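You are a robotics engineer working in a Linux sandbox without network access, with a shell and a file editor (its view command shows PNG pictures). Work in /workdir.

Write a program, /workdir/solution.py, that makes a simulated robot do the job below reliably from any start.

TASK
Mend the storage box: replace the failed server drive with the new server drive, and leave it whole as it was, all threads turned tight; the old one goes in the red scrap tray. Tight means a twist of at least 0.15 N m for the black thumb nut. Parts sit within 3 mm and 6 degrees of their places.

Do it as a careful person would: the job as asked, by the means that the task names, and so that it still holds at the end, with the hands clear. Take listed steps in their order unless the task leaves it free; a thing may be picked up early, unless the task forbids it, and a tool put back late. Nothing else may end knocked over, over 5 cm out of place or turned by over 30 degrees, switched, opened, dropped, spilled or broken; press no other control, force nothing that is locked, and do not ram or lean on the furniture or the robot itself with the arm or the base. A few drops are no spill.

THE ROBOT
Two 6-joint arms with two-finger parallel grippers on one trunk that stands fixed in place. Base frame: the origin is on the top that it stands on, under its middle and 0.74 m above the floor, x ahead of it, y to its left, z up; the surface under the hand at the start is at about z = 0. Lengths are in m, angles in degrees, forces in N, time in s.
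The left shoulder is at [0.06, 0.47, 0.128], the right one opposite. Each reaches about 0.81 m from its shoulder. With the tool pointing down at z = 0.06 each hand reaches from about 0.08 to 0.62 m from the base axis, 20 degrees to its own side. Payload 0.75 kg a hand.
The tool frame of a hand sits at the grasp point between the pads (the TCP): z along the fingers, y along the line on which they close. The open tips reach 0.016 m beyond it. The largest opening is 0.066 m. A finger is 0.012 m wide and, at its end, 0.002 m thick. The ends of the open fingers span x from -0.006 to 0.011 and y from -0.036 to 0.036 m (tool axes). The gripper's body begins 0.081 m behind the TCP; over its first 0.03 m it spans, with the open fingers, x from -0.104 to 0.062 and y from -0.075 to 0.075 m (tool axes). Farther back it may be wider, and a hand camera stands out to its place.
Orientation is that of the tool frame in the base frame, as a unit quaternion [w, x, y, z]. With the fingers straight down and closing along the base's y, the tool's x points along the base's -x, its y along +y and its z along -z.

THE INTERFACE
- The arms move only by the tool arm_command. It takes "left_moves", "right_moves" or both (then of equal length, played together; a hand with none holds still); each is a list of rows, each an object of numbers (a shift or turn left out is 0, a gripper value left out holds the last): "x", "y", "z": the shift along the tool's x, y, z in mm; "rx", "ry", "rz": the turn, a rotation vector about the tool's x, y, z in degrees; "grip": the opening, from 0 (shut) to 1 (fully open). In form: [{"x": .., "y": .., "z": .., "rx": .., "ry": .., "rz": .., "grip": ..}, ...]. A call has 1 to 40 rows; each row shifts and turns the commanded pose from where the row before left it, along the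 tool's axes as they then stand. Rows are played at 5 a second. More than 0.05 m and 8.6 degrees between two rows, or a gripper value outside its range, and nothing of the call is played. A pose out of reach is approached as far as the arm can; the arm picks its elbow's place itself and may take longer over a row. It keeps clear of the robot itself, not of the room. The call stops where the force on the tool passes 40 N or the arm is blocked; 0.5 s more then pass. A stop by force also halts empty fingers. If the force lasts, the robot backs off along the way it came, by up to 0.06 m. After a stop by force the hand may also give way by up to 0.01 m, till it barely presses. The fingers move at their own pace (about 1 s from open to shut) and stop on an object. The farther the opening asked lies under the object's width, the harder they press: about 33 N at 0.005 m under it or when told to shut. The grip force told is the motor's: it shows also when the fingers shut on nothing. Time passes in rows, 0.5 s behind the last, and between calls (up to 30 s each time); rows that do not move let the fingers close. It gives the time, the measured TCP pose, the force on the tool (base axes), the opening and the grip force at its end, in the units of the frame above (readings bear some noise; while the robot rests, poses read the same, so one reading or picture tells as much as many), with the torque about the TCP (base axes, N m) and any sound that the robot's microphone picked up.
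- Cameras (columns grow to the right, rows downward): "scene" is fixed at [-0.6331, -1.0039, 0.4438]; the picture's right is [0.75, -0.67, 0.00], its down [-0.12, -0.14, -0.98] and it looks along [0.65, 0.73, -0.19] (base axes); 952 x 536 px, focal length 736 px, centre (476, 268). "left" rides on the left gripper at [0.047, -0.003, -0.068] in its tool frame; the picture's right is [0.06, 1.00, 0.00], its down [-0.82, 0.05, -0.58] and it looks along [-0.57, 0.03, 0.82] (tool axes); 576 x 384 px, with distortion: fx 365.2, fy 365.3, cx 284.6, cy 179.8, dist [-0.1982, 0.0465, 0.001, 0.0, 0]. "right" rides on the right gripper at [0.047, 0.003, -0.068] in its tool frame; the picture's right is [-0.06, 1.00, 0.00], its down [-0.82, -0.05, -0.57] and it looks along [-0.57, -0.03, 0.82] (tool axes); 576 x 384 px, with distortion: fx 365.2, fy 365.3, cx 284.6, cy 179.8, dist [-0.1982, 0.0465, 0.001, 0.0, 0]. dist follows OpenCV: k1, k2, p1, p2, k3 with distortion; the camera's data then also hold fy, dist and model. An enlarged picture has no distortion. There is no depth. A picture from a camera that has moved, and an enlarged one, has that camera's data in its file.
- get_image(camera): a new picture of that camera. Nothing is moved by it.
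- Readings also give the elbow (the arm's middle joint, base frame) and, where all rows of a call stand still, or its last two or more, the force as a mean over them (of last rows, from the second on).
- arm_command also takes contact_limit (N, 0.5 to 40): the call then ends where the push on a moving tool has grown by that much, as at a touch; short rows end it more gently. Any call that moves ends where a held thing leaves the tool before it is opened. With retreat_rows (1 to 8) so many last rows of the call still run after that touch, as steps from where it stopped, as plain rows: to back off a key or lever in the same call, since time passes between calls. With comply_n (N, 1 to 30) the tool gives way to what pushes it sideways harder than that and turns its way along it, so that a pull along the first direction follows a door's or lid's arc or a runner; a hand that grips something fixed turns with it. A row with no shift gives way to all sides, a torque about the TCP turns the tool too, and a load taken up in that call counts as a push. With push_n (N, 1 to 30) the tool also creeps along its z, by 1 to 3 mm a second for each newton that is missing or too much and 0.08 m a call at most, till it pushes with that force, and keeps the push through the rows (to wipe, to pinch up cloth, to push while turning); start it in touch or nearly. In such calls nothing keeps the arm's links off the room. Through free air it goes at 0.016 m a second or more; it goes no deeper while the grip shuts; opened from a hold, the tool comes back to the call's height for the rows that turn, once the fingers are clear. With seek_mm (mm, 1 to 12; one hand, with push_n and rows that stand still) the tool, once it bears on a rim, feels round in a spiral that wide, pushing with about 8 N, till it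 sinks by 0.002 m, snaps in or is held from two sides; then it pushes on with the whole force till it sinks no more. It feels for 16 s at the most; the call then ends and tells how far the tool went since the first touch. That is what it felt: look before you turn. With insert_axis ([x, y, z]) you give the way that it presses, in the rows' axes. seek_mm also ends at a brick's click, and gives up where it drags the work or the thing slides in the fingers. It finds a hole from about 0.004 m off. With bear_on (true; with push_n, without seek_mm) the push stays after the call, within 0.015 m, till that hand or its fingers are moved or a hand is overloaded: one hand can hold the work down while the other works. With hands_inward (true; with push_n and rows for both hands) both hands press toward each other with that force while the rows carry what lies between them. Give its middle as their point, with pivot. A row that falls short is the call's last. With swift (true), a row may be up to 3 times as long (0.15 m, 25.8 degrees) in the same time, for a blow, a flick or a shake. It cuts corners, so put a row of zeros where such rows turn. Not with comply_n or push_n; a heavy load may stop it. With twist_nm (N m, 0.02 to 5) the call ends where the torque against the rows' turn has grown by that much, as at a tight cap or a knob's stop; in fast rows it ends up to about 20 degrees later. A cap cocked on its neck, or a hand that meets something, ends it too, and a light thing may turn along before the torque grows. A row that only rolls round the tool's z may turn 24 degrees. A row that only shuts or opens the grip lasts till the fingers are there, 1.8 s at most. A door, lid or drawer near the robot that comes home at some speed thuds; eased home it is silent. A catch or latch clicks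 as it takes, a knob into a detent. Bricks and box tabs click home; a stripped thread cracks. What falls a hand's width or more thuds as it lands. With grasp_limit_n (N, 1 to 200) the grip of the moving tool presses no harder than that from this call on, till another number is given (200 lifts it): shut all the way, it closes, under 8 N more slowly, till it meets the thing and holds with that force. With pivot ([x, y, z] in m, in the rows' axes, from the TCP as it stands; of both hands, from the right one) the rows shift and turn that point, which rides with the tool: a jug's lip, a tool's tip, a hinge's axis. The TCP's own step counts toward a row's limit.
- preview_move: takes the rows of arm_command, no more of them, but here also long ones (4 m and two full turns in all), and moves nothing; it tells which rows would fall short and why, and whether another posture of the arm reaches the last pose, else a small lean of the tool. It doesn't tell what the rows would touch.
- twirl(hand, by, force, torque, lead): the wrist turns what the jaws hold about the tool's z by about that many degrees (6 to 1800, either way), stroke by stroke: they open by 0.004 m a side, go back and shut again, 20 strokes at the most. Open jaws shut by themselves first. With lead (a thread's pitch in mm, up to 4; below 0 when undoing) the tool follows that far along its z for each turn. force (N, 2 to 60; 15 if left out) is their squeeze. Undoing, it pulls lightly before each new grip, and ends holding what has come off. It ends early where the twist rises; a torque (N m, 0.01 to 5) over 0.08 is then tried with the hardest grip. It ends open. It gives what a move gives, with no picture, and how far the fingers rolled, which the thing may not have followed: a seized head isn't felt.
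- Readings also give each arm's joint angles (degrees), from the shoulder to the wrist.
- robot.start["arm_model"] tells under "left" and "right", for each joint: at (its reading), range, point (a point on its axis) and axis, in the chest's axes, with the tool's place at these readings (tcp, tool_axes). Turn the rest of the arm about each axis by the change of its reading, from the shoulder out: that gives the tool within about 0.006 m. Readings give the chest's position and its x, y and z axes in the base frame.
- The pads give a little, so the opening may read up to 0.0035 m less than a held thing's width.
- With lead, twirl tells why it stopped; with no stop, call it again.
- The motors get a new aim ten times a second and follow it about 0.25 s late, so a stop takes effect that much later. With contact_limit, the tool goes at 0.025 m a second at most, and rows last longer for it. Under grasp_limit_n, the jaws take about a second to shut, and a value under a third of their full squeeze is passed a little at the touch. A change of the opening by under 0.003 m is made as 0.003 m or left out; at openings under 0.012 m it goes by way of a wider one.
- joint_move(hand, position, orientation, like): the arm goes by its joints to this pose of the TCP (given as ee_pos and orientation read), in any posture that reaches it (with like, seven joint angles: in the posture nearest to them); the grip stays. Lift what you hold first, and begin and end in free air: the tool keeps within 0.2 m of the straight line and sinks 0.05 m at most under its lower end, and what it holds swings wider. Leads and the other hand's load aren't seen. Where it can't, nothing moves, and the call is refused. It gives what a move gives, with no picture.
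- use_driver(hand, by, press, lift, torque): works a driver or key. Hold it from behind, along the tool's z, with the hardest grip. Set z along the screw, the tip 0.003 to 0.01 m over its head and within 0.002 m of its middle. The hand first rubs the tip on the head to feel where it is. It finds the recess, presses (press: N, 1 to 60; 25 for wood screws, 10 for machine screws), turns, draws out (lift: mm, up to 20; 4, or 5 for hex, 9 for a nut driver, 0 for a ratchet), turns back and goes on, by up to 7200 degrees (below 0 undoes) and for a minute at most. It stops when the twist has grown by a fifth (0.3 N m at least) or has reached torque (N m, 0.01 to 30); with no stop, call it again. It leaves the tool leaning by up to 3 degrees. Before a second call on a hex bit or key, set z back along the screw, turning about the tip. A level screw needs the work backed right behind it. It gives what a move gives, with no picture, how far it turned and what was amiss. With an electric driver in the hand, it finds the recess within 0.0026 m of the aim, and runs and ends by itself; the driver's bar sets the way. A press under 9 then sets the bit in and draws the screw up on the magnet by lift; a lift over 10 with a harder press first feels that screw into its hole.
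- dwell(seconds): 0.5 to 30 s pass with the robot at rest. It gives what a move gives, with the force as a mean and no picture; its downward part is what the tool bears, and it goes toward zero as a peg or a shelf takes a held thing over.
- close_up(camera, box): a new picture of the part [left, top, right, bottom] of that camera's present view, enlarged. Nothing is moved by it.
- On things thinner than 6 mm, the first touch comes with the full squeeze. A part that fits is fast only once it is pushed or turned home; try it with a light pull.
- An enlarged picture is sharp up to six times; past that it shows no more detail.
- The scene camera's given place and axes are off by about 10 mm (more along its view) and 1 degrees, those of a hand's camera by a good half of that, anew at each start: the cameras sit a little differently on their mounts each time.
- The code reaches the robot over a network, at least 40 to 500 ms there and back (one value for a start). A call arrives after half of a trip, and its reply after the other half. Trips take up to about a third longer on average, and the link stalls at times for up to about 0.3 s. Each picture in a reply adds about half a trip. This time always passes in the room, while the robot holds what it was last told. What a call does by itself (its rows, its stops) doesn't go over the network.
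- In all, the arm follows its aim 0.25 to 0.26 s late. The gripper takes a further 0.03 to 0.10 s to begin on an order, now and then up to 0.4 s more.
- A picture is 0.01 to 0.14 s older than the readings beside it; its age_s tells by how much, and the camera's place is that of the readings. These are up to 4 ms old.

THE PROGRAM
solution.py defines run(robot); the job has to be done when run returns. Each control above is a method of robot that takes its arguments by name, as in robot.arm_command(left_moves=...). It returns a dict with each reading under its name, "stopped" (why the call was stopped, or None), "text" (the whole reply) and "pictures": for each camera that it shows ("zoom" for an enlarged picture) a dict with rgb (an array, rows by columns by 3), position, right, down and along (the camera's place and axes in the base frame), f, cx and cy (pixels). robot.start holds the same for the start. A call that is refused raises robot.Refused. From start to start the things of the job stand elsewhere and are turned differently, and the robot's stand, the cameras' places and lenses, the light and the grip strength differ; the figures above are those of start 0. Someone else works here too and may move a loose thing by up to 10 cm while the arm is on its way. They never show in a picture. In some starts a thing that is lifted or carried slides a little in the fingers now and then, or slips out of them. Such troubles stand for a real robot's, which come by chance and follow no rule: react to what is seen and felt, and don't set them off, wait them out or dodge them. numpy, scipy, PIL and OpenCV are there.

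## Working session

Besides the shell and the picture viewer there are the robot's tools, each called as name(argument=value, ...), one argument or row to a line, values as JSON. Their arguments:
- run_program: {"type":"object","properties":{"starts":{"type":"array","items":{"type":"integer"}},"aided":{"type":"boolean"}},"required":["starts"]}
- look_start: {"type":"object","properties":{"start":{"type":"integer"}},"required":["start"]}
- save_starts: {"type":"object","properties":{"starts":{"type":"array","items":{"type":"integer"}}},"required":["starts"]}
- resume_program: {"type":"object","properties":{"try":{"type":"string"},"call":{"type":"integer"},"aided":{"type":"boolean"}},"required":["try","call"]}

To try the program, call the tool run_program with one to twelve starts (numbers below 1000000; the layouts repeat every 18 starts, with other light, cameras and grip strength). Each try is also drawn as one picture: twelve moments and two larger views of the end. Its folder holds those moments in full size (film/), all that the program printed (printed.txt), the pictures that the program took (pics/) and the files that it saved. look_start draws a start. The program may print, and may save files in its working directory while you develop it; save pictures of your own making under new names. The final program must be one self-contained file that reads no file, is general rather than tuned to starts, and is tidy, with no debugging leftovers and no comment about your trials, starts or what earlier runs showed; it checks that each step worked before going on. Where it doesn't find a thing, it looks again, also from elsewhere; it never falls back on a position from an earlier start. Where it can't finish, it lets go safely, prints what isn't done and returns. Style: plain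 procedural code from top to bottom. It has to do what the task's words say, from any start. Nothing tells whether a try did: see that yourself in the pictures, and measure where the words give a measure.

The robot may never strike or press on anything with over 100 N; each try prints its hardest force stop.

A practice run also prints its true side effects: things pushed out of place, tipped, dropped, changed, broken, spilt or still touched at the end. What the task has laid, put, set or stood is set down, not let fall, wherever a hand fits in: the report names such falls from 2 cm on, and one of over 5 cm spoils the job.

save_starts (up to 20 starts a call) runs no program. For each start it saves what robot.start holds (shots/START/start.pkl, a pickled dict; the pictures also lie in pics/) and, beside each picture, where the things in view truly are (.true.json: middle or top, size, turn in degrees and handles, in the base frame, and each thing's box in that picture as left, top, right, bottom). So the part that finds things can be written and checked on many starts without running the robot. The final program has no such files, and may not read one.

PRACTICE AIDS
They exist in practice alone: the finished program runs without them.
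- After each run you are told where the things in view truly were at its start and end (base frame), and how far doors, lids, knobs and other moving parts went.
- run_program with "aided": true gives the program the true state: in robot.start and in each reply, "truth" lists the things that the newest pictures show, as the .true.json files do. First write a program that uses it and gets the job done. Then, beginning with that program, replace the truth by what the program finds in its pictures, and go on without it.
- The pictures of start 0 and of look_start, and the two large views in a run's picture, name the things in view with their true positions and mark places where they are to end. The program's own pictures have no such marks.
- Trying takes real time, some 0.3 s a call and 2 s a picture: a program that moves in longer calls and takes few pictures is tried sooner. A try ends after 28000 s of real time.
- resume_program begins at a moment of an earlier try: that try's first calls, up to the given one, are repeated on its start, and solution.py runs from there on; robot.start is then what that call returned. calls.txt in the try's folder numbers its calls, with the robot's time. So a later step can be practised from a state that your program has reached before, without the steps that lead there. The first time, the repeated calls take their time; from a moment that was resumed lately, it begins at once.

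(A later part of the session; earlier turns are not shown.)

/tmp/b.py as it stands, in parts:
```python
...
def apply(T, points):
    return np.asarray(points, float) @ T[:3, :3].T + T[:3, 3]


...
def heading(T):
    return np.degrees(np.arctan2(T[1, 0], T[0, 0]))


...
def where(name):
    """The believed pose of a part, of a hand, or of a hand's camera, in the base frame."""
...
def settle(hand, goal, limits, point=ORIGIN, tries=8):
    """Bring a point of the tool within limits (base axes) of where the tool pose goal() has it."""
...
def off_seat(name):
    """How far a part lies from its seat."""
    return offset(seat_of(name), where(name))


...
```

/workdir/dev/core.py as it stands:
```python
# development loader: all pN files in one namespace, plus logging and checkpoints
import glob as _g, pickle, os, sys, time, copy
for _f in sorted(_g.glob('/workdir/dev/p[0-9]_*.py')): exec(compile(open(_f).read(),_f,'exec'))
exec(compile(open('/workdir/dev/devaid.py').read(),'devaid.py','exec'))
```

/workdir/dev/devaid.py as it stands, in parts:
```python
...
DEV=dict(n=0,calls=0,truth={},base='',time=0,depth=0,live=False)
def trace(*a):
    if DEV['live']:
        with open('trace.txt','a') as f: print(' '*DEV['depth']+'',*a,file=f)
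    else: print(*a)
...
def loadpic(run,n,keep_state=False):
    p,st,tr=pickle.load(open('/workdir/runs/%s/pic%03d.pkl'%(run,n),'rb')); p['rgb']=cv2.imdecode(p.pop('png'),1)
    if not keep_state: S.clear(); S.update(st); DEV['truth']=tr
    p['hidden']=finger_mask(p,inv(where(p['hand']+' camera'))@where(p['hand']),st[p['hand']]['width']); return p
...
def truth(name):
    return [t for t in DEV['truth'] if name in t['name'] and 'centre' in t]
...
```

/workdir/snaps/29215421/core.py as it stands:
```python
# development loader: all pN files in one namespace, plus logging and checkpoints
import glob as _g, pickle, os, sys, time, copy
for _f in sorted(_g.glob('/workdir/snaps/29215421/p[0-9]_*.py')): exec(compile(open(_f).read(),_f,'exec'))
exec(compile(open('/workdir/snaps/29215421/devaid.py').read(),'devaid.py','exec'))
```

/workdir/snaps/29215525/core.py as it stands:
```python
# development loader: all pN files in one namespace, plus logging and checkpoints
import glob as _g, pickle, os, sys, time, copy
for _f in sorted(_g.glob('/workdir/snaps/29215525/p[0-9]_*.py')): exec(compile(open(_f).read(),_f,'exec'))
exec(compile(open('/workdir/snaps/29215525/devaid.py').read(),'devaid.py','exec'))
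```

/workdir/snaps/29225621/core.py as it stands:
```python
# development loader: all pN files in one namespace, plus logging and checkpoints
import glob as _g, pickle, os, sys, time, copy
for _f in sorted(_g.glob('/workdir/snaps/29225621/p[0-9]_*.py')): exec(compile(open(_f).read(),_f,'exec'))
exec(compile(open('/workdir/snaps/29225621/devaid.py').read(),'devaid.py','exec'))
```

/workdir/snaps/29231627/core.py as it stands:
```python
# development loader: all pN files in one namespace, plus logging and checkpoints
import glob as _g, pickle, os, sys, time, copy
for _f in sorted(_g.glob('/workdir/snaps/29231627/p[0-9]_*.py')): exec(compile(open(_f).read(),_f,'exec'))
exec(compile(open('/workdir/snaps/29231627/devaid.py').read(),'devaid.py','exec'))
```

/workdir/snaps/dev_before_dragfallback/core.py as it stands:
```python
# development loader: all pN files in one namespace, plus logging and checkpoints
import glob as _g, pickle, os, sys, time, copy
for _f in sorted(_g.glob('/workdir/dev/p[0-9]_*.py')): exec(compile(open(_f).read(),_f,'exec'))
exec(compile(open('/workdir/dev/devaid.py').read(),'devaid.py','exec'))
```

```bash
cd /workdir/runs/072_start156; awk '/==== STEP 13/{c++} c==1' trace.txt | cut -c1-190 | head -110
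```

```text
 ==== STEP 13 putting on the hood #581 t1203
 > fetch hood . #581
  = choose_grasp hood (372 460 -0 y0 t0) -> left (-3 0 102 y180 t20) (186 -46 68 y-67 t0)  #581
  > locate hood left #581
   = travel right (260 -460 320 y-177 t0) -> None [ 1.1 -0.2 -4.4] F[ 1.5 -1.1  1.7] w66.0 #582
   = travel left (383 490 323 y60 t15) -> None [-0.9  4.3 -6.1] F[-1.6  0.  -2.6] w66.0 #583
   pic 165 l hood 0.97 n205 e0.97 [-2.6 -0.9  0.5  0.1  0.   0.2] 
  = choose_grasp hood (370 459 -0 y0 t0) -> left (-3 0 102 y180 t20) (186 -46 68 y-67 t0)  #584
  > pick left hood (-3 0 102 y180 t20) #584
   > reach_for left hood (-3 0 102 y180 t20) #584
    = travel left (366 459 152 y-180 t20) -> None [2.1 1.  0.5] F[ 0.4 -0.2  0.1] w45.0 #585
    pic 166 l hood 1.00 n112 e1.00 [ 0.9 -0.2 -0.6  0.  -0.  -0.1] 
    = line left (367 459 124 y-180 t20) -> None [-0.6 -0.1 -3.7] F[-0.5 -0.2 -0.7] w45.0 #587
    = settle left . -> 0.9417 [-0.7  0.3 -1.9  0.   0.4  0.1] #589
    pic 167 l hood 1.00 n124 e1.00 [ 0.3 -0.1 -0.6  0.  -0.  -0.1] 
    = line left (367 459 102 y-180 t20) -> None [1.2 1.2 1. ] F[1.9 1.1 0.3] w45.0 #591
    = settle left . -> 0.3462 [-0.1 -0.2  0.3 -0.1  0.2 -0.1] #593
    pic 168 l hood 0.98 n129 e0.97 [ 0.3  0.2 -0.2  0.  -0.1 -0. ] 
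   = close_on left hood -> None F[ 1.1 -1.9  0.8] w14.3 #595
   = line left (367 459 143 y-180 t20) -> None [-1.3 -1.  -3.6] F[ 2.  -0.5 -4.3] w14.3 #596
    pic 169 l hood 0.96 n92 e0.90 [ 0.2  0.1  0.1 -0.  -0.2  0. ] 
    pic 169 l hood 1.00 n87 e1.00 [-0.1  0.1  0.1  0.  -0.2  0. ] 
   = check_hold hood . -> None off seat [-392.6  366.1  -31.7   -0.2    0.5   66.6] #597
 = travel left (184 -43 271 y113 t20) -> None [-1.2 -4.   1.6] F[ 2.1 -9.6  1.2] w14.3 #598
 > watch left hood 1 #598
  = travel right (139 -275 261 y-100 t40) -> None [-1.5 -0.7 -1. ] F[-2.2  0.9  1. ] w66.0 #599
  pic 170 l hood 0.94 n91 e0.93 [-0.1  0.  -0.  -0.  -0.   0. ] 
  pic 171 r hood 0.95 n230 e0.99 [-2.1  0.2  1.2  0.6  0.   0.2] 
  pic 170 l hood 0.59 n50 e0.55 [ 9.8  0.9  3.4  0.8 -3.2  1.1] REJECTED
  pic 171 r hood 0.95 n229 e0.99 [-2.4  0.3  1.1  0.6  0.   0.2] 
  pic 171 r chassis 0.65 n256 e0.51 [-0.6  1.7  0.3  0.1  0.   0.1] 
 = check_hold hood . -> None off seat [ -1.5  -0.6 101.8   1.8   1.9  -0.3] #601
 = settle left . -> 0.5815 [-0.6 -0.3  0.5  0.6  0.2 -0. ] #603
 = line left (185 -44 184 y113 t20) -> None [ 0.3  0.9 -0.1] F[ 1.2 -2.8 -3.3] w14.3 #604
  pic 172 l hood 0.96 n92 e0.90 [ 0.3  0.   0.  -0.   0.  -0. ] 
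  pic 173 r hood 0.95 n215 e0.96 [ 0.8 -0.   0.6  0.1  0.  -0. ] 
  pic 172 l hood 0.96 n92 e0.90 [ 0.9  0.1 -0.1 -0.1  0.2  0. ] 
  pic 173 r hood 0.95 n214 e0.96 [ 0.2 -0.1  0.6  0.2 -0.1 -0. ] 
  pic 173 r chassis 0.73 n27 e0.72 [-0.6  0.3 -0.   0.   0.  -0.1] 
 = check_hold hood . -> None off seat [-0.4  0.5 13.2 -0.1  0.2  0.2] #606
 = settle left . -> 0.7105 [ 0.5 -0.6  0.2 -0.3  0.1 -0.1] #608
 = feel_about left (185 -43 178 y113 t20) -> None [-0.2  0.9 -1.5 -0.1  0.1  0.1] F[ 1.2 -3.2 -4.3] w14.3 #609
 = line left (185 -43 175 y113 t20) -> None [-0.2 -0.2  2.6] F[ 0.8 -4.7 -1.2] w14.3 #610
  pic 174 l hood 0.98 n95 e0.95 [ 0.2  0.  -0.1 -0.  -0.1  0. ] 
  pic 175 r hood 0.94 n215 e0.96 [ 0.6 -0.2  0.4  0.1 -0.1 -0. ] 
  pic 174 l hood 0.98 n94 e0.95 [ 0.6  0.1 -0.1 -0.1 -0.   0. ] 
  pic 175 r hood 0.94 n215 e0.96 [ 0.2 -0.2  0.5  0.1 -0.2 -0. ] 
  pic 175 r chassis 0.87 n32 e0.79 [-0.6  0.4  0.   0.   0.   0.1] 
 = check_hold hood . -> None off seat [ 1.5 -0.8  7.7 -0.2 -0.5 -0. ] #612
 = line left (185 -43 184 y113 t20) -> None [0.4 1.3 1. ] F[ 1.  -2.  -2.7] w14.3 #613
  pic 176 l hood 0.98 n95 e0.95 [ 0.1  0.  -0.1 -0.  -0.   0. ] 
  pic 177 r hood 0.95 n216 e0.96 [ 0.5 -0.2  0.2  0.1 -0.  -0. ] 
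  pic 176 l hood 0.98 n94 e0.95 [ 0.4  0.1 -0.1 -0.1  0.1  0. ] 
  pic 177 r hood 0.95 n216 e0.96 [ 0.2 -0.2  0.3  0.1 -0.1 -0.1] 
  pic 177 r chassis 0.74 n28 e0.71 [-0.4  0.2 -0.   0.   0.  -0.1] 
 = check_hold hood . -> None off seat [-0.9  0.9 14.   0.1  0.1  0.1] #615
 = settle left . -> 0.6601 [-0.4  0.5  0.  -0.1  0.1  0. ] #618
 = feel_about left (185 -42 179 y113 t20) -> None [-0.6  0.2  1.5 -0.3 -0.  -0. ] F[-0.2 -0.6 -2.5] w14.2 #619
 = line left (186 -42 176 y113 t20) -> None [-0.2 -0.7  3.6] F[ 1.9 -6.2 -1.2] w14.2 #620
  pic 178 l hood 0.98 n86 e0.94 [-0.1  0.  -0.2 -0.1  0.4  0. ] 
  pic 179 r hood 0.94 n215 e0.96 [0.7 0.2 0.2 0.1 0.  0. ] 
  pic 178 l hood 0.98 n86 e0.94 [ 0.2  0.1 -0.2 -0.1  0.5  0.1] 
  pic 179 r hood 0.94 n215 e0.96 [ 0.4  0.2  0.2  0.1 -0.   0. ] 
  pic 179 r chassis 0.84 n31 e0.84 [-0.5  0.6  0.1 -0.   0.   0.1] 
 = check_hold hood . -> None off seat [ 1.7 -1.   8.8 -0.2 -0.2  0. ] #622
 = line left (186 -42 183 y113 t20) -> None [ 0.2 -0.9  0.9] F[ 2.  -5.1 -2.3] w14.2 #623
  pic 180 l hood 0.97 n85 e0.91 [-0.   0.  -0.  -0.1  0.   0. ] 
  pic 181 r hood 0.95 n217 e0.96 [-0.   0.   0.1  0.   0.   0. ] 
  pic 180 l hood 0.98 n86 e0.94 [ 0.   0.1  0.  -0.1  0.   0.1] 
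  pic 181 r hood 0.95 n217 e0.96 [-0.  -0.   0.1  0.1  0.   0. ] 
  pic 181 r chassis 0.70 n26 e0.72 [-0.5  0.4  0.1 -0.  -0.   0.1] 
 = check_hold hood . -> None off seat [ 1.7 -0.7 14.  -0.2 -0.3 -0. ] #625
 = settle left . -> 0.6647 [-0.2  0.2  1.   0.1  0.1  0. ] #626
 = feel_about left (186 -41 178 y113 t20) -> None [-1.3  0.7  1.7 -0.3 -0.  -0. ] F[-0.9 -0.3 -1.7] w14.2 #627
 = line left (186 -41 175 y113 t20) -> None [-0.4 -0.   4.6] F[ 1.   0.8 -2.8] w14.2 #628
  pic 182 l hood 0.94 n72 e0.76 [-0.1 -0.  -0.2 -0.1  0.6  0. ] 
  pic 183 r hood 0.94 n214 e0.96 [ 0.2  0.4  0.2  0.1  0.2 -0. ] 
  pic 182 l hood 0.97 n66 e0.84 [-0.2  0.  -0.3 -0.1  0.8  0. ] 
  pic 183 r hood 0.94 n214 e0.96 [ 0.3  0.4  0.2  0.2  0.  -0. ] 
  pic 183 r chassis 0.84 n31 e0.85 [-0.3  0.5  0.1 -0.  -0.   0.2] 
 = check_hold hood . -> None off seat [ 0.3 -0.5  9.9 -0.1  0.1 -0.2] #630
 = line left (186 -41 183 y113 t21) -> None [-0.2 -1.3  1. ] F[ 0.5 -6.2 -1.9] w14.2 #631
  pic 184 l hood 0.91 n69 e0.72 [ 0.2 -0.  -0.1 -0.  -0.1  0. ] 
  pic 185 r hood 0.95 n217 e0.96 [-1.2  0.5 -0.5  0.1  0.3  0. ] 
  pic 184 l hood 0.97 n64 e0.91 [-0.   0.  -0.2 -0.1  0.1  0. ] 
  pic 185 r hood 0.95 n217 e0.96 [-1.   0.6 -0.4  0.2  0.2 -0. ] 
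  pic 185 r chassis 0.86 n32 e0.87 [-0.3  0.4  0.1 -0.  -0.   0.2] 
 = check_hold hood . -> None off seat [ 1.9 -1.3 13.9 -0.2 -0.3 -0. ] #633
 = settle left . -> 0.7438 [-0.2 -0.6  0.3 -0.3 -0.1 -0. ] #636
 = feel_about left (186 -40 178 y113 t21) -> None [-1.5  2.3  2.1 -0.1  0.1 -0.2] F[-0.6  4.  -3.8] w14.2 #637
 = line left (186 -40 175 y113 t21) -> None [-0.7 -0.   7.5] F[ 0.2 -1.1 -1.8] w14.2 #638
  pic 186 l hood 0.96 n64 e0.82 [-0.2 -0.  -0.1 -0.   0.5  0. ] 
  pic 187 r hood 0.95 n216 e0.96 [ 0.1  0.1  0.2  0.  -0.   0. ] 
  pic 186 l hood 0.96 n63 e0.82 [-0.  -0.  -0.1 -0.   0.5  0.1] 
  pic 187 r hood 0.95 n216 e0.96 [-0.   0.   0.2  0.  -0.1 -0. ] 
  pic 187 r chassis 0.89 n34 e0.89 [-0.1  0.2  0.  -0.  -0.   0.1] 
 = check_hold hood . -> None off seat [ 0.5 -1.1 12.6 -0.2 -0.3 -0. ] #640
 = line left (186 -40 183 y114 t21) -> None [-0.6  1.6 -0.5] F[-1.2  1.8 -5.1] w14.2 #641
  pic 188 l hood 0.97 n65 e0.91 [-0.  -0.  -0.  -0.   0.1  0. ] 
  pic 189 r hood 0.94 n214 e0.96 [ 0.2 -0.1  0.2  0.  -0.1 -0. ] 
  pic 188 l hood 0.97 n65 e0.91 [ 0.   0.  -0.1 -0.1  0.1  0. ] 
  pic 189 r hood 0.94 n215 e0.96 [ 0.2 -0.1  0.2  0.  -0.1 -0. ] 
  pic 189 r chassis 0.89 n33 e0.89 [-0.   0.1  0.  -0.   0.   0.1] 
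 = check_hold hood . -> None off seat [-2.1 -0.1 12.5 -0.1  0.2  0. ] #643
 = settle left . -> 1.487 [-0.1 -0.1  2.2 -0.3 -0.  -0. ] #649
 = feel_about left (186 -40 178 y114 t21) -> None [-1.1  1.8  1.8 -0.1  0.1 -0.2] F[-1.   5.1 -2.5] w14.2 #650
 = line left (186 -40 175 y114 t21) -> None [0.1 0.6 5. ] F[ 0.5 -0.9  0.6] w14.2 #651
  pic 190 l hood 0.98 n64 e0.90 [-0.3 -0.   0.1 -0.1  0.6  0.1] 
  pic 191 r hood 0.95 n212 e0.96 [ 0.5 -0.2  0.  -0.1 -0.1  0.1] 
  pic 190 l hood 0.97 n65 e0.91 [-0.4  0.   0.1 -0.1  0.6  0.1] 
```

```bash
cd /workdir/runs/072_start156; grep -n 'TRUTH\|==== STEP' trace.txt | cut -c1-230 | sed -n 8,60p; cd /workdir/dev; cat sh.py | head -30; grep -n 'ON_RODS\|ROD_TIP' p2_model.py
```

```text
251: TRUTH step chassis[4 1 0] hood[ 4  1 -1] tray[ 0  1 -1] new drive[5 3 0] left nut[-1  6  0] right nut[6 2 0]
253: ==== STEP 4 taking off the hood #259 t517
295: TRUTH step chassis[4 0 0] hood[-3  3  0] tray[ 0  1 -1] new drive[5 3 0] left nut[-1  5  0] right nut[6 2 0]
297: ==== STEP 5  #286 t569
298: ==== STEP 6 taking off the fan bridge #286 t569
337: TRUTH step chassis[3 1 0] hood[-2  3  0] bridge[0 2 0] bar[3 1 0] tray[ 0  1 -1] new drive[5 3 0] left nut[-1  5  0] right nut[6 2 0]
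339: ==== STEP 7 taking off the clamp bar #315 t623
381: TRUTH step chassis[ 5  1 -1] hood[-2  3  0] bridge[0 3 0] bar[6 1 1] tray[ 0  1 -1] new drive[5 3 0] left nut[-1  5 -1] right nut[6 2 0]
383: ==== STEP 8 finding the failed drive #345 t690
389: TRUTH step chassis[ 5  1 -1] hood[-2  3  0] bridge[0 2 0] bar[6 1 1] tray[ 0  1 -1] old drive[5 2 0] new drive[5 3 0] left nut[-1  5 -1] right nut[5 2 0]
391: ==== STEP 9 scrapping the failed drive #350 t704
477: TRUTH step chassis[ 5  1 -1] hood[-2  3  0] bridge[1 2 0] bar[6 2 1] tray[ 0  1 -1] old drive[-2  1 -1] new drive[5 3 0] left nut[-1  5  0] right nut[5 3 0]
479: ==== STEP 10 fitting the new drive #404 t820
536: TRUTH step chassis[ 4  1 -1] hood[-3  3  0] bridge[0 3 0] bar[6 2 1] tray[ 0  2 -1] old drive[-2  2 -1] new drive[4 1 0] left nut[-1  6  0] right nut[5 3 0]
538: ==== STEP 11 putting on the clamp bar #435 t880
563: TRUTH trouble chassis[ 4  1 -1] hood[-3  3  0] bridge[0 3 0] bar[ 9 11  0] tray[ 0  2 -1] old drive[-2  2 -1] new drive[4 1 0] left nut[-1  6  0] right nut[5 3 0]
611: ==== STEP 11 putting on the clamp bar #462 t941
673: TRUTH step chassis[ 4  2 -1] hood[-3  3  0] bridge[1 4 0] bar[ 4  1 -1] tray[ 0  2 -1] old drive[-2  2 -1] new drive[ 4  2 -1] left nut[-1  6 -1] right nut[5 3 0]
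675: ==== STEP 12 putting on the fan bridge #494 t1010
689: TRUTH trouble chassis[ 4  2 -1] hood[-3  3  0] bridge[-51  55   0] at [0.542, 0.107, 0.009] bar[ 4  1 -1] tray[ 0  2 -1] old drive[-2  2 -1] new drive[ 4  2 -1] left nut[-1  6  0] right nut[5 3 0]
693: ==== STEP 12 putting on the fan bridge #503 t1039
819: TRUTH step chassis[ 3  2 -1] hood[-3  3  0] bridge[3 1 0] bar[3 1 0] tray[-1  2 -1] old drive[-2  2 -1] new drive[3 2 0] left nut[ 208 1022    0] at [0.302, -0.682, 0.008] right nut[5 3 0]
821: ==== STEP 13 putting on the hood #581 t1203
953: TRUTH trouble chassis[ 5  5 -1] hood[ 4  1 -1] bridge[5 4 0] bar[5 4 0] tray[ 0  2 -1] old drive[-2  2 -1] new drive[5 5 0] left nut[-1  6  0] right nut[5 3 0]
972: ==== STEP 13 putting on the hood #678 t1396
1103: TRUTH trouble chassis[ 5  5 -1] hood[4 0 0] bridge[5 5 0] bar[5 4 0] tray[-1  2 -1] old drive[-2  2 -1] new drive[6 6 0] left nut[-2  6  0] right nut[5 3 0]
1122: ==== STEP 13 putting on the hood #766 t1572
1253: TRUTH trouble chassis[ 6  6 -1] hood[3 2 0] bridge[5 6 0] bar[5 5 0] tray[-1  2 -1] old drive[-2  2 -1] new drive[6 6 0] left nut[-2  6  0] right nut[5 3 0]
1275: ==== STEP 13 putting on the hood #855 t1746
1406: TRUTH trouble chassis[ 6  6 -1] hood[4 2 0] bridge[5 6 0] bar[6 5 0] tray[-1  2 -1] old drive[-2  2 -1] new drive[6 7 0] left nut[-2  6  0] right nut[5 3 0]
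1425: ==== STEP 13 putting on the hood #944 t1925
1556: TRUTH trouble chassis[ 6  6 -1] hood[4 1 0] bridge[ 5  5 -1] bar[ 5  5 -1] tray[-1  2 -1] old drive[-2  2 -1] new drive[6 5 0] left nut[-2  6  0] right nut[5 3 0]
1577: ==== STEP 13 putting on the hood #1031 t2102
1708: TRUTH trouble chassis[ 5  6 -1] hood[ 2  5 -1] bridge[ 5  5 -1] bar[ 5  5 -1] tray[-1  2 -1] old drive[-2  2 -1] new drive[ 6  5 -1] left nut[-2  6  0] right nut[5 3 0]
# usage: sh.py run n1,n2,... [cols] [scale] [gamma]   (fit overlays if n has an f suffix)
import sys
from core import *
from viz import mosaic
run=sys.argv[1]; L=sys.argv[2].split(','); cols=int(sys.argv[3]) if len(sys.argv)>3 else 3; sc=float(sys.argv[4]) if len(sys.argv)>4 else 1; g=float(sys.argv[5]) if len(sys.argv)>5 else 1
ims=[]
for n in L:
    if n.endswith('f'): im=cv2.imread('/workdir/runs/%s/fit%03d.jpg'%(run,int(n[:-1])))[:,:,::-1]
    elif n.endswith('m'): im=cv2.imread(sorted(__import__('glob').glob('/workdir/runs/%s/film/*'%run))[int(n[:-1])])[:,:,::-1]; im=cv2.resize(im,(576,int(576*im.shape[0]/im.shape[1])))
    else: im=loadpic(run,int(n))['rgb']
    ims.append((255*(im/255.)**g).astype(np.uint8))
mosaic(ims,cols,sc=sc,labels=L)
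10:ROD, ROD_TIP = 0.09, 0.155  # how far the rods stand from the middle, and the height at which a hole takes them
151:ON_RODS = {"bar": 0.039, "bridge": 0.027, "hood": 0.008}  # how far over its seat each would lie on the rods' tips
```

```bash
cd /workdir/dev; python3 sh.py 072_start156 171f,175f,187f,186f 2 1.5 0.6
```

```text
(no output)
```

View /workdir/pics/a.png

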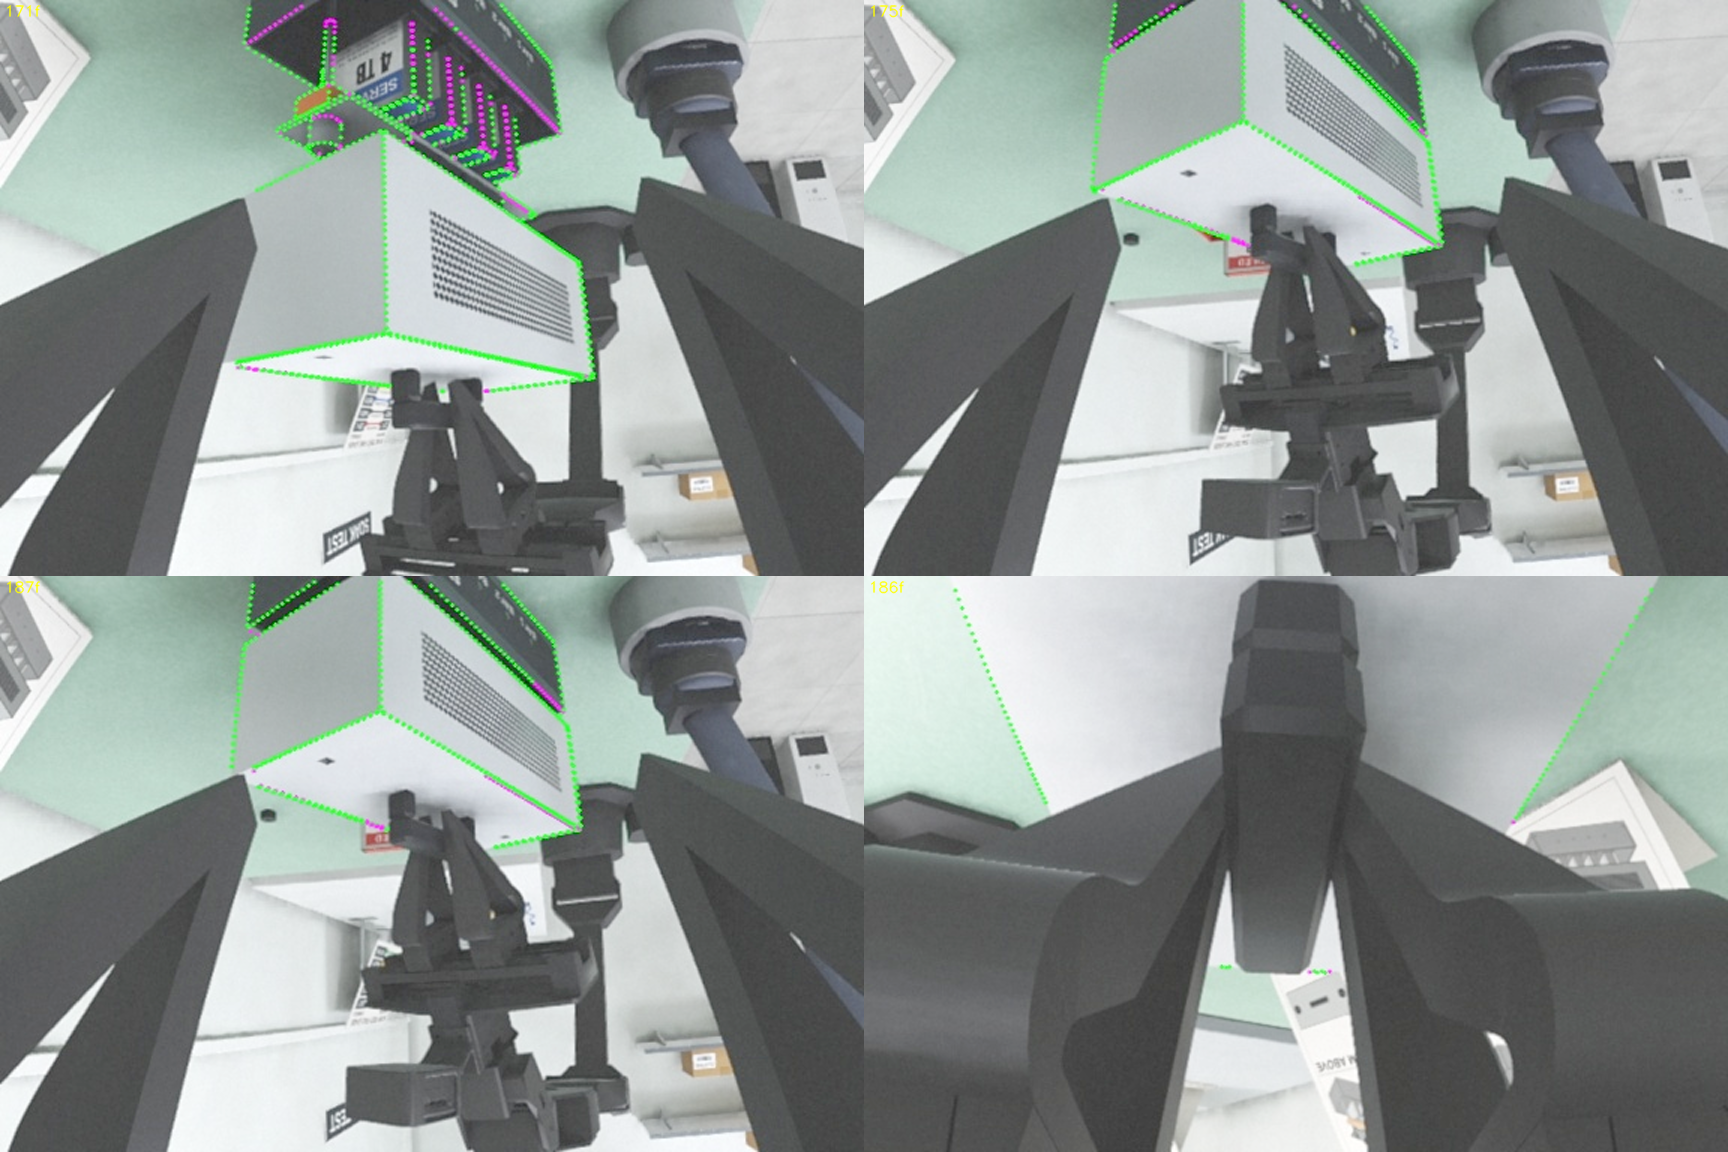

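```bash
cd /workdir/runs/072_start156; awk '/==== STEP 13/{c++} c>=2 && c<=3' trace.txt | grep -v ' l hood\| r hood' | cut -c1-150 | grep -A32 '> watch' | head -75
```

```text
 > watch left hood 1 #690
  = travel right (141 -272 261 y-100 t40) -> None [-1.4 -0.4 -0.6] F[-1.8  1.1  0.7] w66.0 #691
  pic 205 r chassis 0.69 n274 e0.59 [ 0.2 -1.  -0.6 -0.1  0.1 -0.5] 
 = check_hold hood . -> None off seat [ -2.8   4.7 102.2   2.4   1.9   0.3] #693
 = settle left . -> 0.4016 [-0.3 -0.8  0.9  0.2  0.1  0.1] #695
 = line left (186 -42 183 y114 t20) -> None [0.6 0.9 0.3] F[-0.2  1.5 -4.2] w14.2 #696
  pic 207 r chassis 0.74 n26 e0.75 [-0.2  0.5  0.   0.   0.  -0. ] 
 = check_hold hood . -> None off seat [ 0.2  1.2 13.3  0.1 -0.1  0.3] #698
 = settle left . -> 0.9145 [ 0.6  0.1 -0.  -0.3 -0.4 -0. ] #701
 = feel_about left (186 -41 178 y114 t20) -> None [-0.7  0.6  2.4 -0.3 -0.1 -0. ] F[-1.2  2.6 -0.7] w14.2 #702
 = line left (186 -41 175 y114 t20) -> None [-0.6 -1.   4.6] F[-0.1 -0.4 -3. ] w14.2 #703
  pic 209 r chassis 0.90 n31 e0.89 [-0.2  0.6  0.1 -0.   0.   0.1] 
 = check_hold hood . -> None off seat [ 1.4 -1.2  9.9  0.  -0.1 -0.2] #705
 = line left (186 -40 183 y114 t21) -> None [ 0.  -1.7  0.8] F[ 2.2 -6.1 -2. ] w14.2 #706
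  pic 211 r chassis 0.83 n29 e0.85 [-0.4  0.3  0.1 -0.  -0.   0.2] 
 = check_hold hood . -> None off seat [ 2.  -1.  13.9 -0.  -0.3 -0.1] #708
 = settle left . -> 0.7319 [ 0.6  0.2 -0.4  0.2 -0.3  0.2] #709
 = feel_about left (186 -40 178 y114 t21) -> None [-0.5  0.8  2.4 -0.3 -0.1  0. ] F[-0.8  1.4 -2.7] w14.2 #710
 = line left (186 -40 175 y114 t21) -> None [-0.3 -0.5  5.2] F[ 0.6 -1.5 -1.5] w14.2 #711
  pic 213 r chassis 0.84 n29 e0.85 [-0.3  0.3  0.1 -0.   0.   0.1] 
 = check_hold hood . -> None off seat [ 0.2 -0.8 10.5 -0.1  0.2 -0.1] #713
 = line left (187 -40 183 y114 t22) -> None [ 0.1 -0.6 -0.9] F[ 0.7 -4.8 -1.9] w14.2 #714
  pic 215 r chassis 0.90 n32 e0.90 [-0.2  0.2  0.1 -0.   0.   0.1] 
 = check_hold hood . -> None off seat [ 1.3 -0.3 12.2 -0.  -0.1  0.2] #716
 = settle left . -> 0.495 [ 0.4 -0.4  0.  -0.  -0.1  0.1] #718
 = feel_about left (187 -40 178 y114 t22) -> None [-2.2  0.5  2.4 -0.3  0.3  0.2] F[-0.9  4.5 -3.4] w14.2 #719
 = line left (187 -40 175 y114 t22) -> None [-0.9 -1.5  5.1] F[ 0.4 -0.2 -2. ] w14.2 #720
  pic 217 r chassis 0.95 n33 e0.96 [-0.1  0.   0.1 -0.   0.   0.1] 
 = check_hold hood . -> None off seat [ 1.1 -1.7 10.4 -0.3  0.1  0.2] #722
 = line left (186 -39 183 y114 t23) -> None [-1.   0.5 -0.8] F[-0.6 -1.1 -2.8] w14.2 #723
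  pic 219 r chassis 0.89 n32 e0.90 [-0.1  0.   0.1 -0.  -0.   0.1] 
 = check_hold hood . -> None off seat [-0.7 -1.1 12.3 -0.2 -0.  -0.1] #725
 = settle left . -> 0.827 [-0.2  0.1  1.2 -0.1 -0.  -0.1] #729
--
 > watch left hood 1 #779
  = travel right (141 -272 261 y-100 t40) -> None [ 0.1 -1.5 -2.2] F[ 0.8 -1.2  0.9] w66.0 #780
  pic 239 r chassis 0.73 n287 e0.61 [ 0.6 -1.5 -0.6 -0.2  0.2 -0.7] 
 = check_hold hood . -> None off seat [ -1.7   3.1 102.1   2.3   1.7   0.4] #782
 = settle left . -> 0.6583 [-1.2  0.5  0.7  0.7 -0.   0.1] #784
 = line left (186 -41 182 y114 t19) -> None [-0.8  0.3  0.4] F[-0.1 -2.2 -3.5] w13.9 #785
  pic 241 r chassis 0.77 n28 e0.74 [-0.3  0.4  0.   0.   0.  -0. ] 
 = check_hold hood . -> None off seat [-0.3 -0.3 13.6 -0.   0.1 -0. ] #787
 = settle left . -> 0.5924 [-0.5  0.4  0.9  0.1  0.  -0. ] #788
 = feel_about left (186 -41 177 y114 t20) -> None [-1.   1.8  3.1 -0.2  0.   0.2] F[-1.1  5.1 -3.3] w13.9 #789
 = line left (186 -41 174 y114 t20) -> None [-0.8  0.   5.6] F[-0.3 -3.  -0.5] w13.9 #790
  pic 243 r chassis 0.82 n29 e0.82 [-0.3  0.4  0.1  0.   0.   0.1] 
 = check_hold hood . -> None off seat [ 0.1 -1.3 10.7 -0.2  0.1  0.2] #792
 = line left (186 -40 182 y114 t20) -> None [ 0.3 -0.5  1.4] F[ 1.1 -5.8 -2.1] w13.9 #793
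  pic 245 r chassis 0.82 n30 e0.83 [-0.3  0.3  0.1 -0.  -0.   0.2] 
 = check_hold hood . -> None off seat [ 1.3  0.  14.7  0.  -0.4  0.1] #795
 = settle left . -> 0.8721 [ 0.1 -0.6  0.7 -0.5 -0.2  0.1] #797
 = feel_about left (186 -40 177 y114 t20) -> None [-2.3  1.2  2.7 -0.2  0.1  0. ] F[-1.1  2.7 -3.2] w13.8 #798
 = line left (186 -40 174 y114 t20) -> None [-1.7 -0.2  5.5] F[-0.4 -1.2 -2.5] w13.8 #799
  pic 247 r chassis 0.89 n32 e0.85 [-0.1  0.3  0.1 -0.   0.   0.1] 
 = check_hold hood . -> None off seat [-0.5 -1.9 10.7 -0.2  0.2 -0.1] #801
 = line left (186 -40 182 y114 t21) -> None [-1.1  0.6  2.1] F[ 2.1 -3.8 -2.4] w13.8 #802
  pic 249 r chassis 0.84 n31 e0.85 [-0.3  0.3  0.1 -0.  -0.   0.2] 
 = check_hold hood . -> None off seat [-0.4 -1.2 15.3 -0.2 -0.2 -0.1] #804
 = settle left . -> 0.8971 [-0.6  0.   1.3 -0.1 -0.   0.1] #807
 = feel_about left (187 -39 177 y114 t21) -> None [-2.   0.6  2.6 -0.2  0.1  0.2] F[-0.4  2.  -0.8] w13.8 #808
 = line left (187 -39 174 y114 t21) -> None [-1.1 -2.1  4.3] F[ 0.5 -5.  -1.1] w13.8 #809
  pic 251 r chassis 0.90 n31 e0.79 [-0.2  0.   0.1  0.   0.   0.1] 
 = check_hold hood . -> None off seat [ 2.7 -2.3  9.6 -0.3 -0.6  0.1] #811
 = line left (187 -39 182 y114 t22) -> None [-0.7 -0.1 -0.1] F[-0.1 -3.2 -1.9] w13.8 #812
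  pic 253 r chassis 0.85 n31 e0.85 [-0.2  0.2  0.1 -0.  -0.   0.1] 
 = check_hold hood . -> None off seat [ 1.7 -1.3 13.  -0.3 -0.9  0.2] #814
 = settle left . -> 0.8265 [-0.   0.1  0.2 -0.1 -0.1  0.2] #815
```

```bash
cd /workdir/dev; cat p5_move.py | sed -n 1,200p
```

```text
# ---------------------------------------------------------------- moving the arms
# A joint only follows once its aim leads it by its dead band. For each arm the program keeps the joint
# readings q, the lead that the aim has at present, and the bands, which it learns on the way.

def read_pose(reply, hand):
    w, x, y, z = reply[hand + "_orientation"]
    return frame(reply[hand + "_ee_pos"], Rotation.from_quat([x, y, z, w]).as_matrix())


def note_joints(hand, q):
    """Each joint that has moved takes up its slack anew."""
    turned = np.abs(q - S[hand].get("q", q))
    moved = S["block"][hand + " slack"][turned > 0.12]
    S["P"][moved], S["P"][:, moved], S["x"][moved] = 0, 0, 0
    loosen(hand + " slack", SLACK * (turned > 0.12))
    loosen(hand + " offset", 0.06 * SLACK * np.sqrt(turned.max()))
    S[hand]["q"] = q


def take_reply(reply):
    """Note the readings of a reply; the rounded joint angles are refined with the tool's pose."""
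    S["reply"] = reply
    for hand in SIDE:
        q = np.delete(np.array(reply[hand + "_joint angles"], float), 2)
        J = joint_jacobian(hand, q)
        miss = gap(read_pose(reply, hand), forward(hand, q))
        note_joints(hand, q + np.linalg.solve(J.T @ J + 2 * np.eye(6), J.T @ miss))
        S[hand]["width"] = reply[hand + "_gripper_width"]
    return reply


def begin(robot):
    S.clear()
    S.update(robot=robot, x=np.zeros(0), P=np.zeros((0, 0)), block={}, parts={}, heard="", seat=dict(SEAT))
    S["running"] = {}  # for each hand and nut, the twists read while the thread ran freely
    S["missed"] = {}  # where a glance has missed a part; if a good look finds it there after all, that settles it
    S["barred"] = []  # the hands that are not to try a part again
    S["fallen"] = {}  # the parts that have fallen, each with its width where it is pinched
    S["heights"] = np.full(level(0, CELL).shape[:2], HIGHEST, np.float32)
    for hand in SIDE:
        pic = robot.start["pictures"][hand]
        axes = Rotation.from_matrix(np.array([pic["right"], pic["down"], pic["along"]]).T).as_matrix()
        S[hand] = {"mount": inv(read_pose(robot.start, hand)) @ frame(pic["position"], axes), "lead": np.zeros(6),
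                   "band": np.array([0.33, 0.5, 0.42, 0.18, 0.1, 0.36]), "doubt": np.array([np.diag([0.16, 0.01])] * 6)}
        add_block(hand + " offset", [1, 0.6, 0.8, 2.2, 2.2, 3])
        add_block(hand + " slack", SLACK)
        add_block(hand + " sag", [0, 0.2, 0.4, 0, 0.2, 0], [0, 0.1, 0.4, 0, 0.1, 0])
        add_block(hand + " camera", [2, 2, 5.5, 0.6, 0.6, 0.6])
    take_reply(robot.start)


def readings_for(hand, T):
    """The joint readings at which the tool truly stands at T."""
    q = inverse(hand, T)
    return q - joint_error(hand, q)


def margin(hand, T):
    """By how many degrees a pose keeps off the nearest limit of a joint."""
    q = readings_for(hand, T)
    return min((q - JOINT_LOW).min(), (JOINT_HIGH - q).min())


def leaning_on(hand, force):
    """The lead of the joints that makes the tool push with a force."""
    return joint_jacobian(hand, S[hand]["q"])[:3].T @ force * (0.18 / np.pi) / STIFFNESS


def rows_through(hand, aims):
    """The rows that lead through these joint angles; a step that is too long for one row takes two."""
    poses = [forward(hand, aims[0])]
    for T in [forward(hand, q) for q in aims[1:]]:
        too_long = (np.linalg.norm(gap(T, poses[-1]).reshape(2, 3), axis=1) > [48, 8.4]).any()
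        poses += [between(poses[-1], T, 0.5)] * int(too_long) + [T]
    return [dict(zip(("x", "y", "z", "rx", "ry", "rz"), offset(A, B).tolist())) for A, B in zip(poses, poses[1:])]


def width_of(name):
    return S["fallen"].get(name, GRIP[name]["width"])


def opening_for(name):
    return min(GRIP[name]["opening"] - GRIP[name]["width"] + width_of(name), FULL_OPENING)


def holding(hand, name):
    width = S[hand]["width"]
    return width > 0.0005 and abs(width - width_of(name)) < (0.007 if name in S["fallen"] else 0.004)


def command(hand, rows, free=True, **options):
    """Send rows to an arm; tells whether they were stopped, which is a trouble if the way was meant to be free."""
    stopped = take_reply(S["robot"].arm_command(**{hand + "_moves": rows}, **options))["stopped"]
    S["heard"] += S["reply"]["text"].partition("heard:")[2].partition("\n")[0]
    for arm in (S["left"], S["right"]) if stopped else ():
        arm["lead"] = np.zeros(6)
        arm["doubt"][:, 0, 0] += 0.1
    for name in riders(hand):
        if not holding(hand, name):
            T = where(name)
            below = under(terrain(0, [name]), apply(T, lattice(MODEL[name], 0.005)))
            put(name, flat(*T[:2, 3], heading(T), np.percentile(below, 85)), FIXED)
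            S["fallen"][name] = GRIP[name]["width"]
            raise Trouble("the %s has slipped out of the fingers" % name)
    if stopped and free:
        raise Trouble("the %s arm was stopped: %s" % (hand, stopped))
    return bool(stopped)


def play(hand, path, opening=None, free=True, **options):
    """Run through a list of joint readings, leading each joint by its band; tells why it stopped, if it did."""
    arm = S[hand]
    aims, goal, way = [arm["q"] + arm["lead"]], arm["q"], np.zeros(6)
    for q in path:
        moves = np.abs(q - goal) > 0.03
        way, goal = np.where(moves, np.sign(q - goal), way), np.where(moves, q, goal)
        aims.append(goal + arm["band"] * way)
    aims += [aims[-1], goal]
    rows = rows_through(hand, aims)
    if opening is not None:
        rows[0]["grip"] = opening / FULL_OPENING
    distance = np.abs(goal - arm["q"]).max()
    if command(hand, rows, free, **options):
        return S["reply"]["stopped"]
    arm["lead"] = goal - arm["q"]
    for j in range(6) if free else ():
        doubt = arm["doubt"][j]
        doubt += np.diag([0.001 + (0.015 * distance)**2, 0.00002 + (0.001 * distance)**2])
        if way[j]:
            sense = np.array([1, way[j]])
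            gain = doubt @ sense / (sense @ doubt @ sense + 0.14**2)
            doubt -= np.outer(gain, sense @ doubt)
            bias, wider = gain * (goal[j] - arm["q"][j])
            arm["lead"][j] -= bias
            arm["band"][j] = np.clip(arm["band"][j] + wider, 0.03, 1.2)
    return None


def bear(hand, q, force):
    """Go over, bit by bit, to pushing upward with a force from the joint readings q."""
    aims = np.linspace(S[hand]["q"] + S[hand]["lead"], q + leaning_on(hand, [0, 0, force]), 4)
    return play(hand, aims[1:], free=False)


def line(hand, T, step=20.0, **options):
    """Move the tool along a straight line, step millimetres a row."""
    A = where(hand)
    way = gap(T, A)
    n = int(np.clip(np.ceil(max(np.linalg.norm(way[:3]) / step, np.linalg.norm(way[3:]) / 6)), 1, 34))
    shares = np.arange(1, n + 1) / n
    if n > 1:
        shares = np.r_[0.3 / n, shares[:-1], 1 - 0.3 / n, 1]
    return play(hand, [readings_for(hand, between(A, T, s)) for s in shares], **options)


def swing(hand, poses, opening=None):
    """Move through free air by the joints, from pose to pose."""
    knots = [S[hand]["q"]] + [readings_for(hand, T) for T in poses]
    fine = np.vstack([np.linspace(a, b, 20) for a, b in zip(knots, knots[1:])])
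    steps = [np.linalg.norm(gap(forward(hand, a), forward(hand, b)).reshape(2, 3), axis=1)
             for a, b in zip(fine, fine[1:])]
    rows = np.r_[0, np.cumsum((np.array(steps) / [28, 6.5]).max(1))]
    n = int(rows[-1]) + 2
    marks = np.r_[0.3, np.arange(1, n), n - 0.3, n] / n * rows[-1]
    path = np.array([np.interp(marks, rows, joint) for joint in fine.T]).T
    for part in np.array_split(path, len(path) // 35 + 1):
        play(hand, part, opening)


def settle(hand, goal, limits, point=ORIGIN, tries=8):
    """Bring a point of the tool within limits (base axes) of where the tool pose goal() has it."""
    arm = S[hand]
    for attempt in range(tries + 1):
        now = where(hand) @ frame(point)
        miss = gap(goal() @ frame(point), now) / limits
        if np.abs(miss).max() < 1 or attempt == tries:
            return np.abs(miss).max()
        J = joint_jacobian(hand, arm["q"])
        J[:3] += np.cross(np.radians(J[3:].T), (now[:3, 3] - where(hand)[:3, 3]) * 1000).T
        J /= np.asarray(limits, float)[:, None]
        best = (np.inf, None)
        for used in itertools.product((0, 1), repeat=6):
            A = J * used
            step = np.linalg.solve(A.T @ A + 0.05 * np.eye(6), A.T @ miss)
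            cost = np.sum((miss - A @ step)**2) + np.sum((0.1 * A)**2)
            if any(used) and cost < best[0]:
                best = (cost, step)
        play(hand, [arm["q"] + best[1] / max(1, np.abs(best[1]).max() / 2.5)])


def set_grip(hand, opening):
    command(hand, [{"grip": min(opening / FULL_OPENING, 1)}])


def roll(hand, turn, pause=0):
    """Turn the tool about its own axis, clockwise seen from above; gives the twist that it then bears."""
    n = int(np.ceil(abs(turn) / 22))
    command(hand, [{"rz": turn / n}] * n + [{"rz": 0}] * pause)
    return -read_pose(S["reply"], hand)[:3, 2] @ S["reply"][hand + "_torque"]
```

```bash
cd /workdir/dev; cat > x11.py <<'E'
import sys
from core import *
run=sys.argv[1]
for n in map(int,sys.argv[2:]):
    p=loadpic(run,n); c,h=truth('chassis'),truth('hood')
    if not c or not h: print(n,'-',[t['name'] for t in DEV['truth']][:3]); continue
    c,h=c[0],h[0]; R=where('chassis')[:3,:3]; k=[k for k in c if 'turn' in k or 'yaw' in k][0]
    print(n,p['hand'][0],'true',R.T@(np.array(h['centre'])-c['centre'])*1000-[0,0,45.5],c[k],h[k],h['tilt'],'est',(inv(where('chassis'))@where('hood')@np.r_[0,0,.056,1])[:3]*1000-[0,0,123.5],off_seat('hood')[3:],'chassis err',R.T@(apply(where('chassis'),[0,0,.0785])-c['centre'])*1000,'%.1f'%heading(where('chassis')))
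print(c)
E
python3 x11.py 072_start156 171 173 175 177 179 181 183 185 187 189 191 205 207 209 211 213 239 241 243 245
```

```text
171 r true [  0.6  -1.6 101.5] -67.0 -67.0 2 est [  1.3  -1.4 102.5] [ 1.5  1.9 -0.3] chassis err [-0.2  3.4 -0.9] -66.9
173 r true [-0.3  1.6 13.5] -67.0 -67.0 0 est [-0.9  0.5 13.4] [-0.2  0.1  0.2] chassis err [-0.4  4.3 -0.9] -66.8
175 r true [0.6 1.1 7.5] -67.0 -67.0 1 est [ 0.3 -0.4  8.1] [-0.2 -0.3  0. ] chassis err [-0.5  4.4 -0.9] -66.9
177 r true [-1.3  2.  13.5] -67.0 -67.0 0 est [-1.1  0.9 14.5] [0.1 0.1 0.1] chassis err [-0.8  4.6 -0.9] -66.8
179 r true [0.6 1.2 8.5] -67.0 -67.0 1 est [ 1.1 -0.6  9.1] [-0.2 -0.6  0. ] chassis err [-1.   4.8 -0.9] -66.8
181 r true [-0.3  1.6 13.5] -67.0 -67.0 1 est [ 1.2 -0.3 14.4] [-0.2 -0.3  0. ] chassis err [-1.3  5.2 -0.9] -66.8
183 r true [-1.3  1.9  9.5] -67.0 -67.0 0 est [ 0.4 -0.4 10.2] [-0.1 -0.6 -0.1] chassis err [-1.6  5.5 -0.9] -66.7
185 r true [-2.2  2.4 13.5] -67.0 -67.0 0 est [ 1.6 -0.9 14.5] [-0.2 -0.5  0.1] chassis err [-1.8  5.9 -0.9] -66.6
187 r true [-2.2  2.4 12.5] -67.0 -66.0 1 est [ 0.4 -0.8 13.1] [-0.2 -0.8  0.1] chassis err [-2.   6.2 -0.9] -66.4
189 r true [-4.   3.2 12.5] -67.0 -66.0 0 est [-2.  0. 13.] [-0.1  0.3  0.1] chassis err [-2.2  6.4 -0.9] -66.3
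191 r true [-2.7  3.7 10.5] -67.0 -66.0 0 est [-0.   0.3 10.5] [-0.  -0.5  0.1] chassis err [-2.2  6.5 -0.9] -66.3
205 r true [ -2.    5.  101.5] -67.0 -66.0 3 est [  0.8   1.4 102.1] [ 1.7  2.1 -0.4] chassis err [-2.5  6.3 -0.9] -66.1
207 r true [-1.8  3.3 12.5] -67.0 -66.0 0 est [-0.5  0.9 13.8] [ 0.  -0.1  0.4] chassis err [-2.   5.7 -0.9] -66.5
209 r true [-0.4  1.5  9.5] -67.0 -67.0 0 est [ 1.3 -1.  10.2] [-0.1 -0.8 -0.1] chassis err [-2.   5.9 -0.9] -66.6
211 r true [-0.4  1.5 13.5] -67.0 -67.0 0 est [ 1.9 -0.7 14.4] [-0.1 -0.4 -0. ] chassis err [-2.   6.3 -0.9] -66.6
213 r true [-2.2  2.3  9.5] -67.0 -67.0 0 est [ 1.  -0.5 10.8] [-0.1 -0.8 -0. ] chassis err [-2.3  6.6 -1. ] -66.4
239 r true [ -1.5   3.6 101.5] -67.0 -66.0 3 est [  2.   -0.  102.1] [ 2.   1.9 -0.2] chassis err [-2.8  6.9 -1. ] -66.0
241 r true [-2.2  2.3 12.5] -67.0 -67.0 0 est [-0.6 -0.7 13.9] [-0.1  0.  -0. ] chassis err [-2.  6. -1.] -66.6
243 r true [-1.7  1.   9.5] -67.0 -66.0 0 est [ 0.3 -0.9 11.1] [-0.2 -0.8  0.2] chassis err [-2.   6.1 -1. ] -66.6
245 r true [-1.8  3.2 13.5] -67.0 -67.0 1 est [ 0.9  0.1 15. ] [-0.1 -0.4  0.2] chassis err [-2.2  6.3 -1. ] -66.6
{'name': 'storage box chassis', 'centre': [0.183, -0.048, 0.079], 'size': [0.22, 0.104, 0.157], 'yaw': -67.0, 'tilt': 0, 'foot_top_z': [0.0, 0.157]}
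```

```bash
cd /workdir/dev; export OMP_NUM_THREADS=1 OPENBLAS_NUM_THREADS=1; cat > t_thread.py <<'E'
# attempts needed to thread bar / bridge / hood, per run
import sys,glob,re,collections
tot=collections.defaultdict(collections.Counter)
for d in sorted(sum([glob.glob('/workdir/runs/%s*'%p) for p in sys.argv[1:]],[])):
    try: txt=open(d+'/trace.txt').read()
    except: continue
    out=[]
    for step,name in ((11,'bar'),(12,'bridge'),(13,'hood')):
        segs=[s for s in txt.split(' ==== STEP ') if s.startswith('%d '%step)]
        n=0; counts=[]
        for s in segs:
            s=s.split('> let_go')[0]
            if '> watch' not in s: continue
            s=s.split('> watch')[1]
            n+=len(re.findall(r'= settle[^\n]*\n(?: \[[^\n]*\n)* = feel_about',s)); counts+=[int(c) for c in re.findall(r'[lr] chassis [\d.]+ n(\d+)',s)]
        if segs: tot[name][n]+=1
        if n>1: out.append('%s x%d chassis n %s'%(name,n,counts[:6]))
    if out: print(d.split('/')[-1],'; '.join(out))
for k,v in tot.items(): print(k,sorted(v.items()))
E
python3 t_thread.py 060 061 069 070 072 053 054 045
```

```text
045_start57 bridge x2 chassis n [233, 219, 191, 209, 203]
053_start57 bar x2 chassis n [169, 443, 179, 397, 184, 343]
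054_start92 hood x2 chassis n [383, 29, 18, 13, 27]
054_start96 bar x2 chassis n [117, 547, 146, 551, 139, 535]
060_start113 bar x2 chassis n [100, 432, 103, 357, 107, 314]
060_start117 bar x2 chassis n [135, 472, 142, 499, 139, 487]
061_start131 bar x2 chassis n [117, 426, 126, 387, 126, 365]; hood x2 chassis n [111, 14, 20, 13, 34]
069_start138 hood x3 chassis n [238, 24, 38, 25, 39, 26]
069_start146 bridge x2 chassis n [335, 326, 325, 333, 320]; hood x2 chassis n [282, 13, 12, 18, 13]
069_start148 hood x2 chassis n [303, 27, 24, 26, 23]
070_start149 hood x2 chassis n [106, 21, 22, 20, 29]
070_start153 hood x2 chassis n [344, 18, 17, 18, 26]
070_start157 bridge x2 chassis n [323, 281, 232, 219, 230]
072_start156 bridge x4 chassis n [357, 278, 270, 276, 261, 271]; hood x36 chassis n [256, 27, 32, 28, 31, 26]
072_start169 hood x2 chassis n [296, 28, 28, 27, 31]
bar [(1, 86), (2, 5)]
bridge [(0, 2), (1, 85), (2, 3), (4, 1)]
hood [(0, 1), (1, 79), (2, 7), (3, 1), (36, 1)]
```

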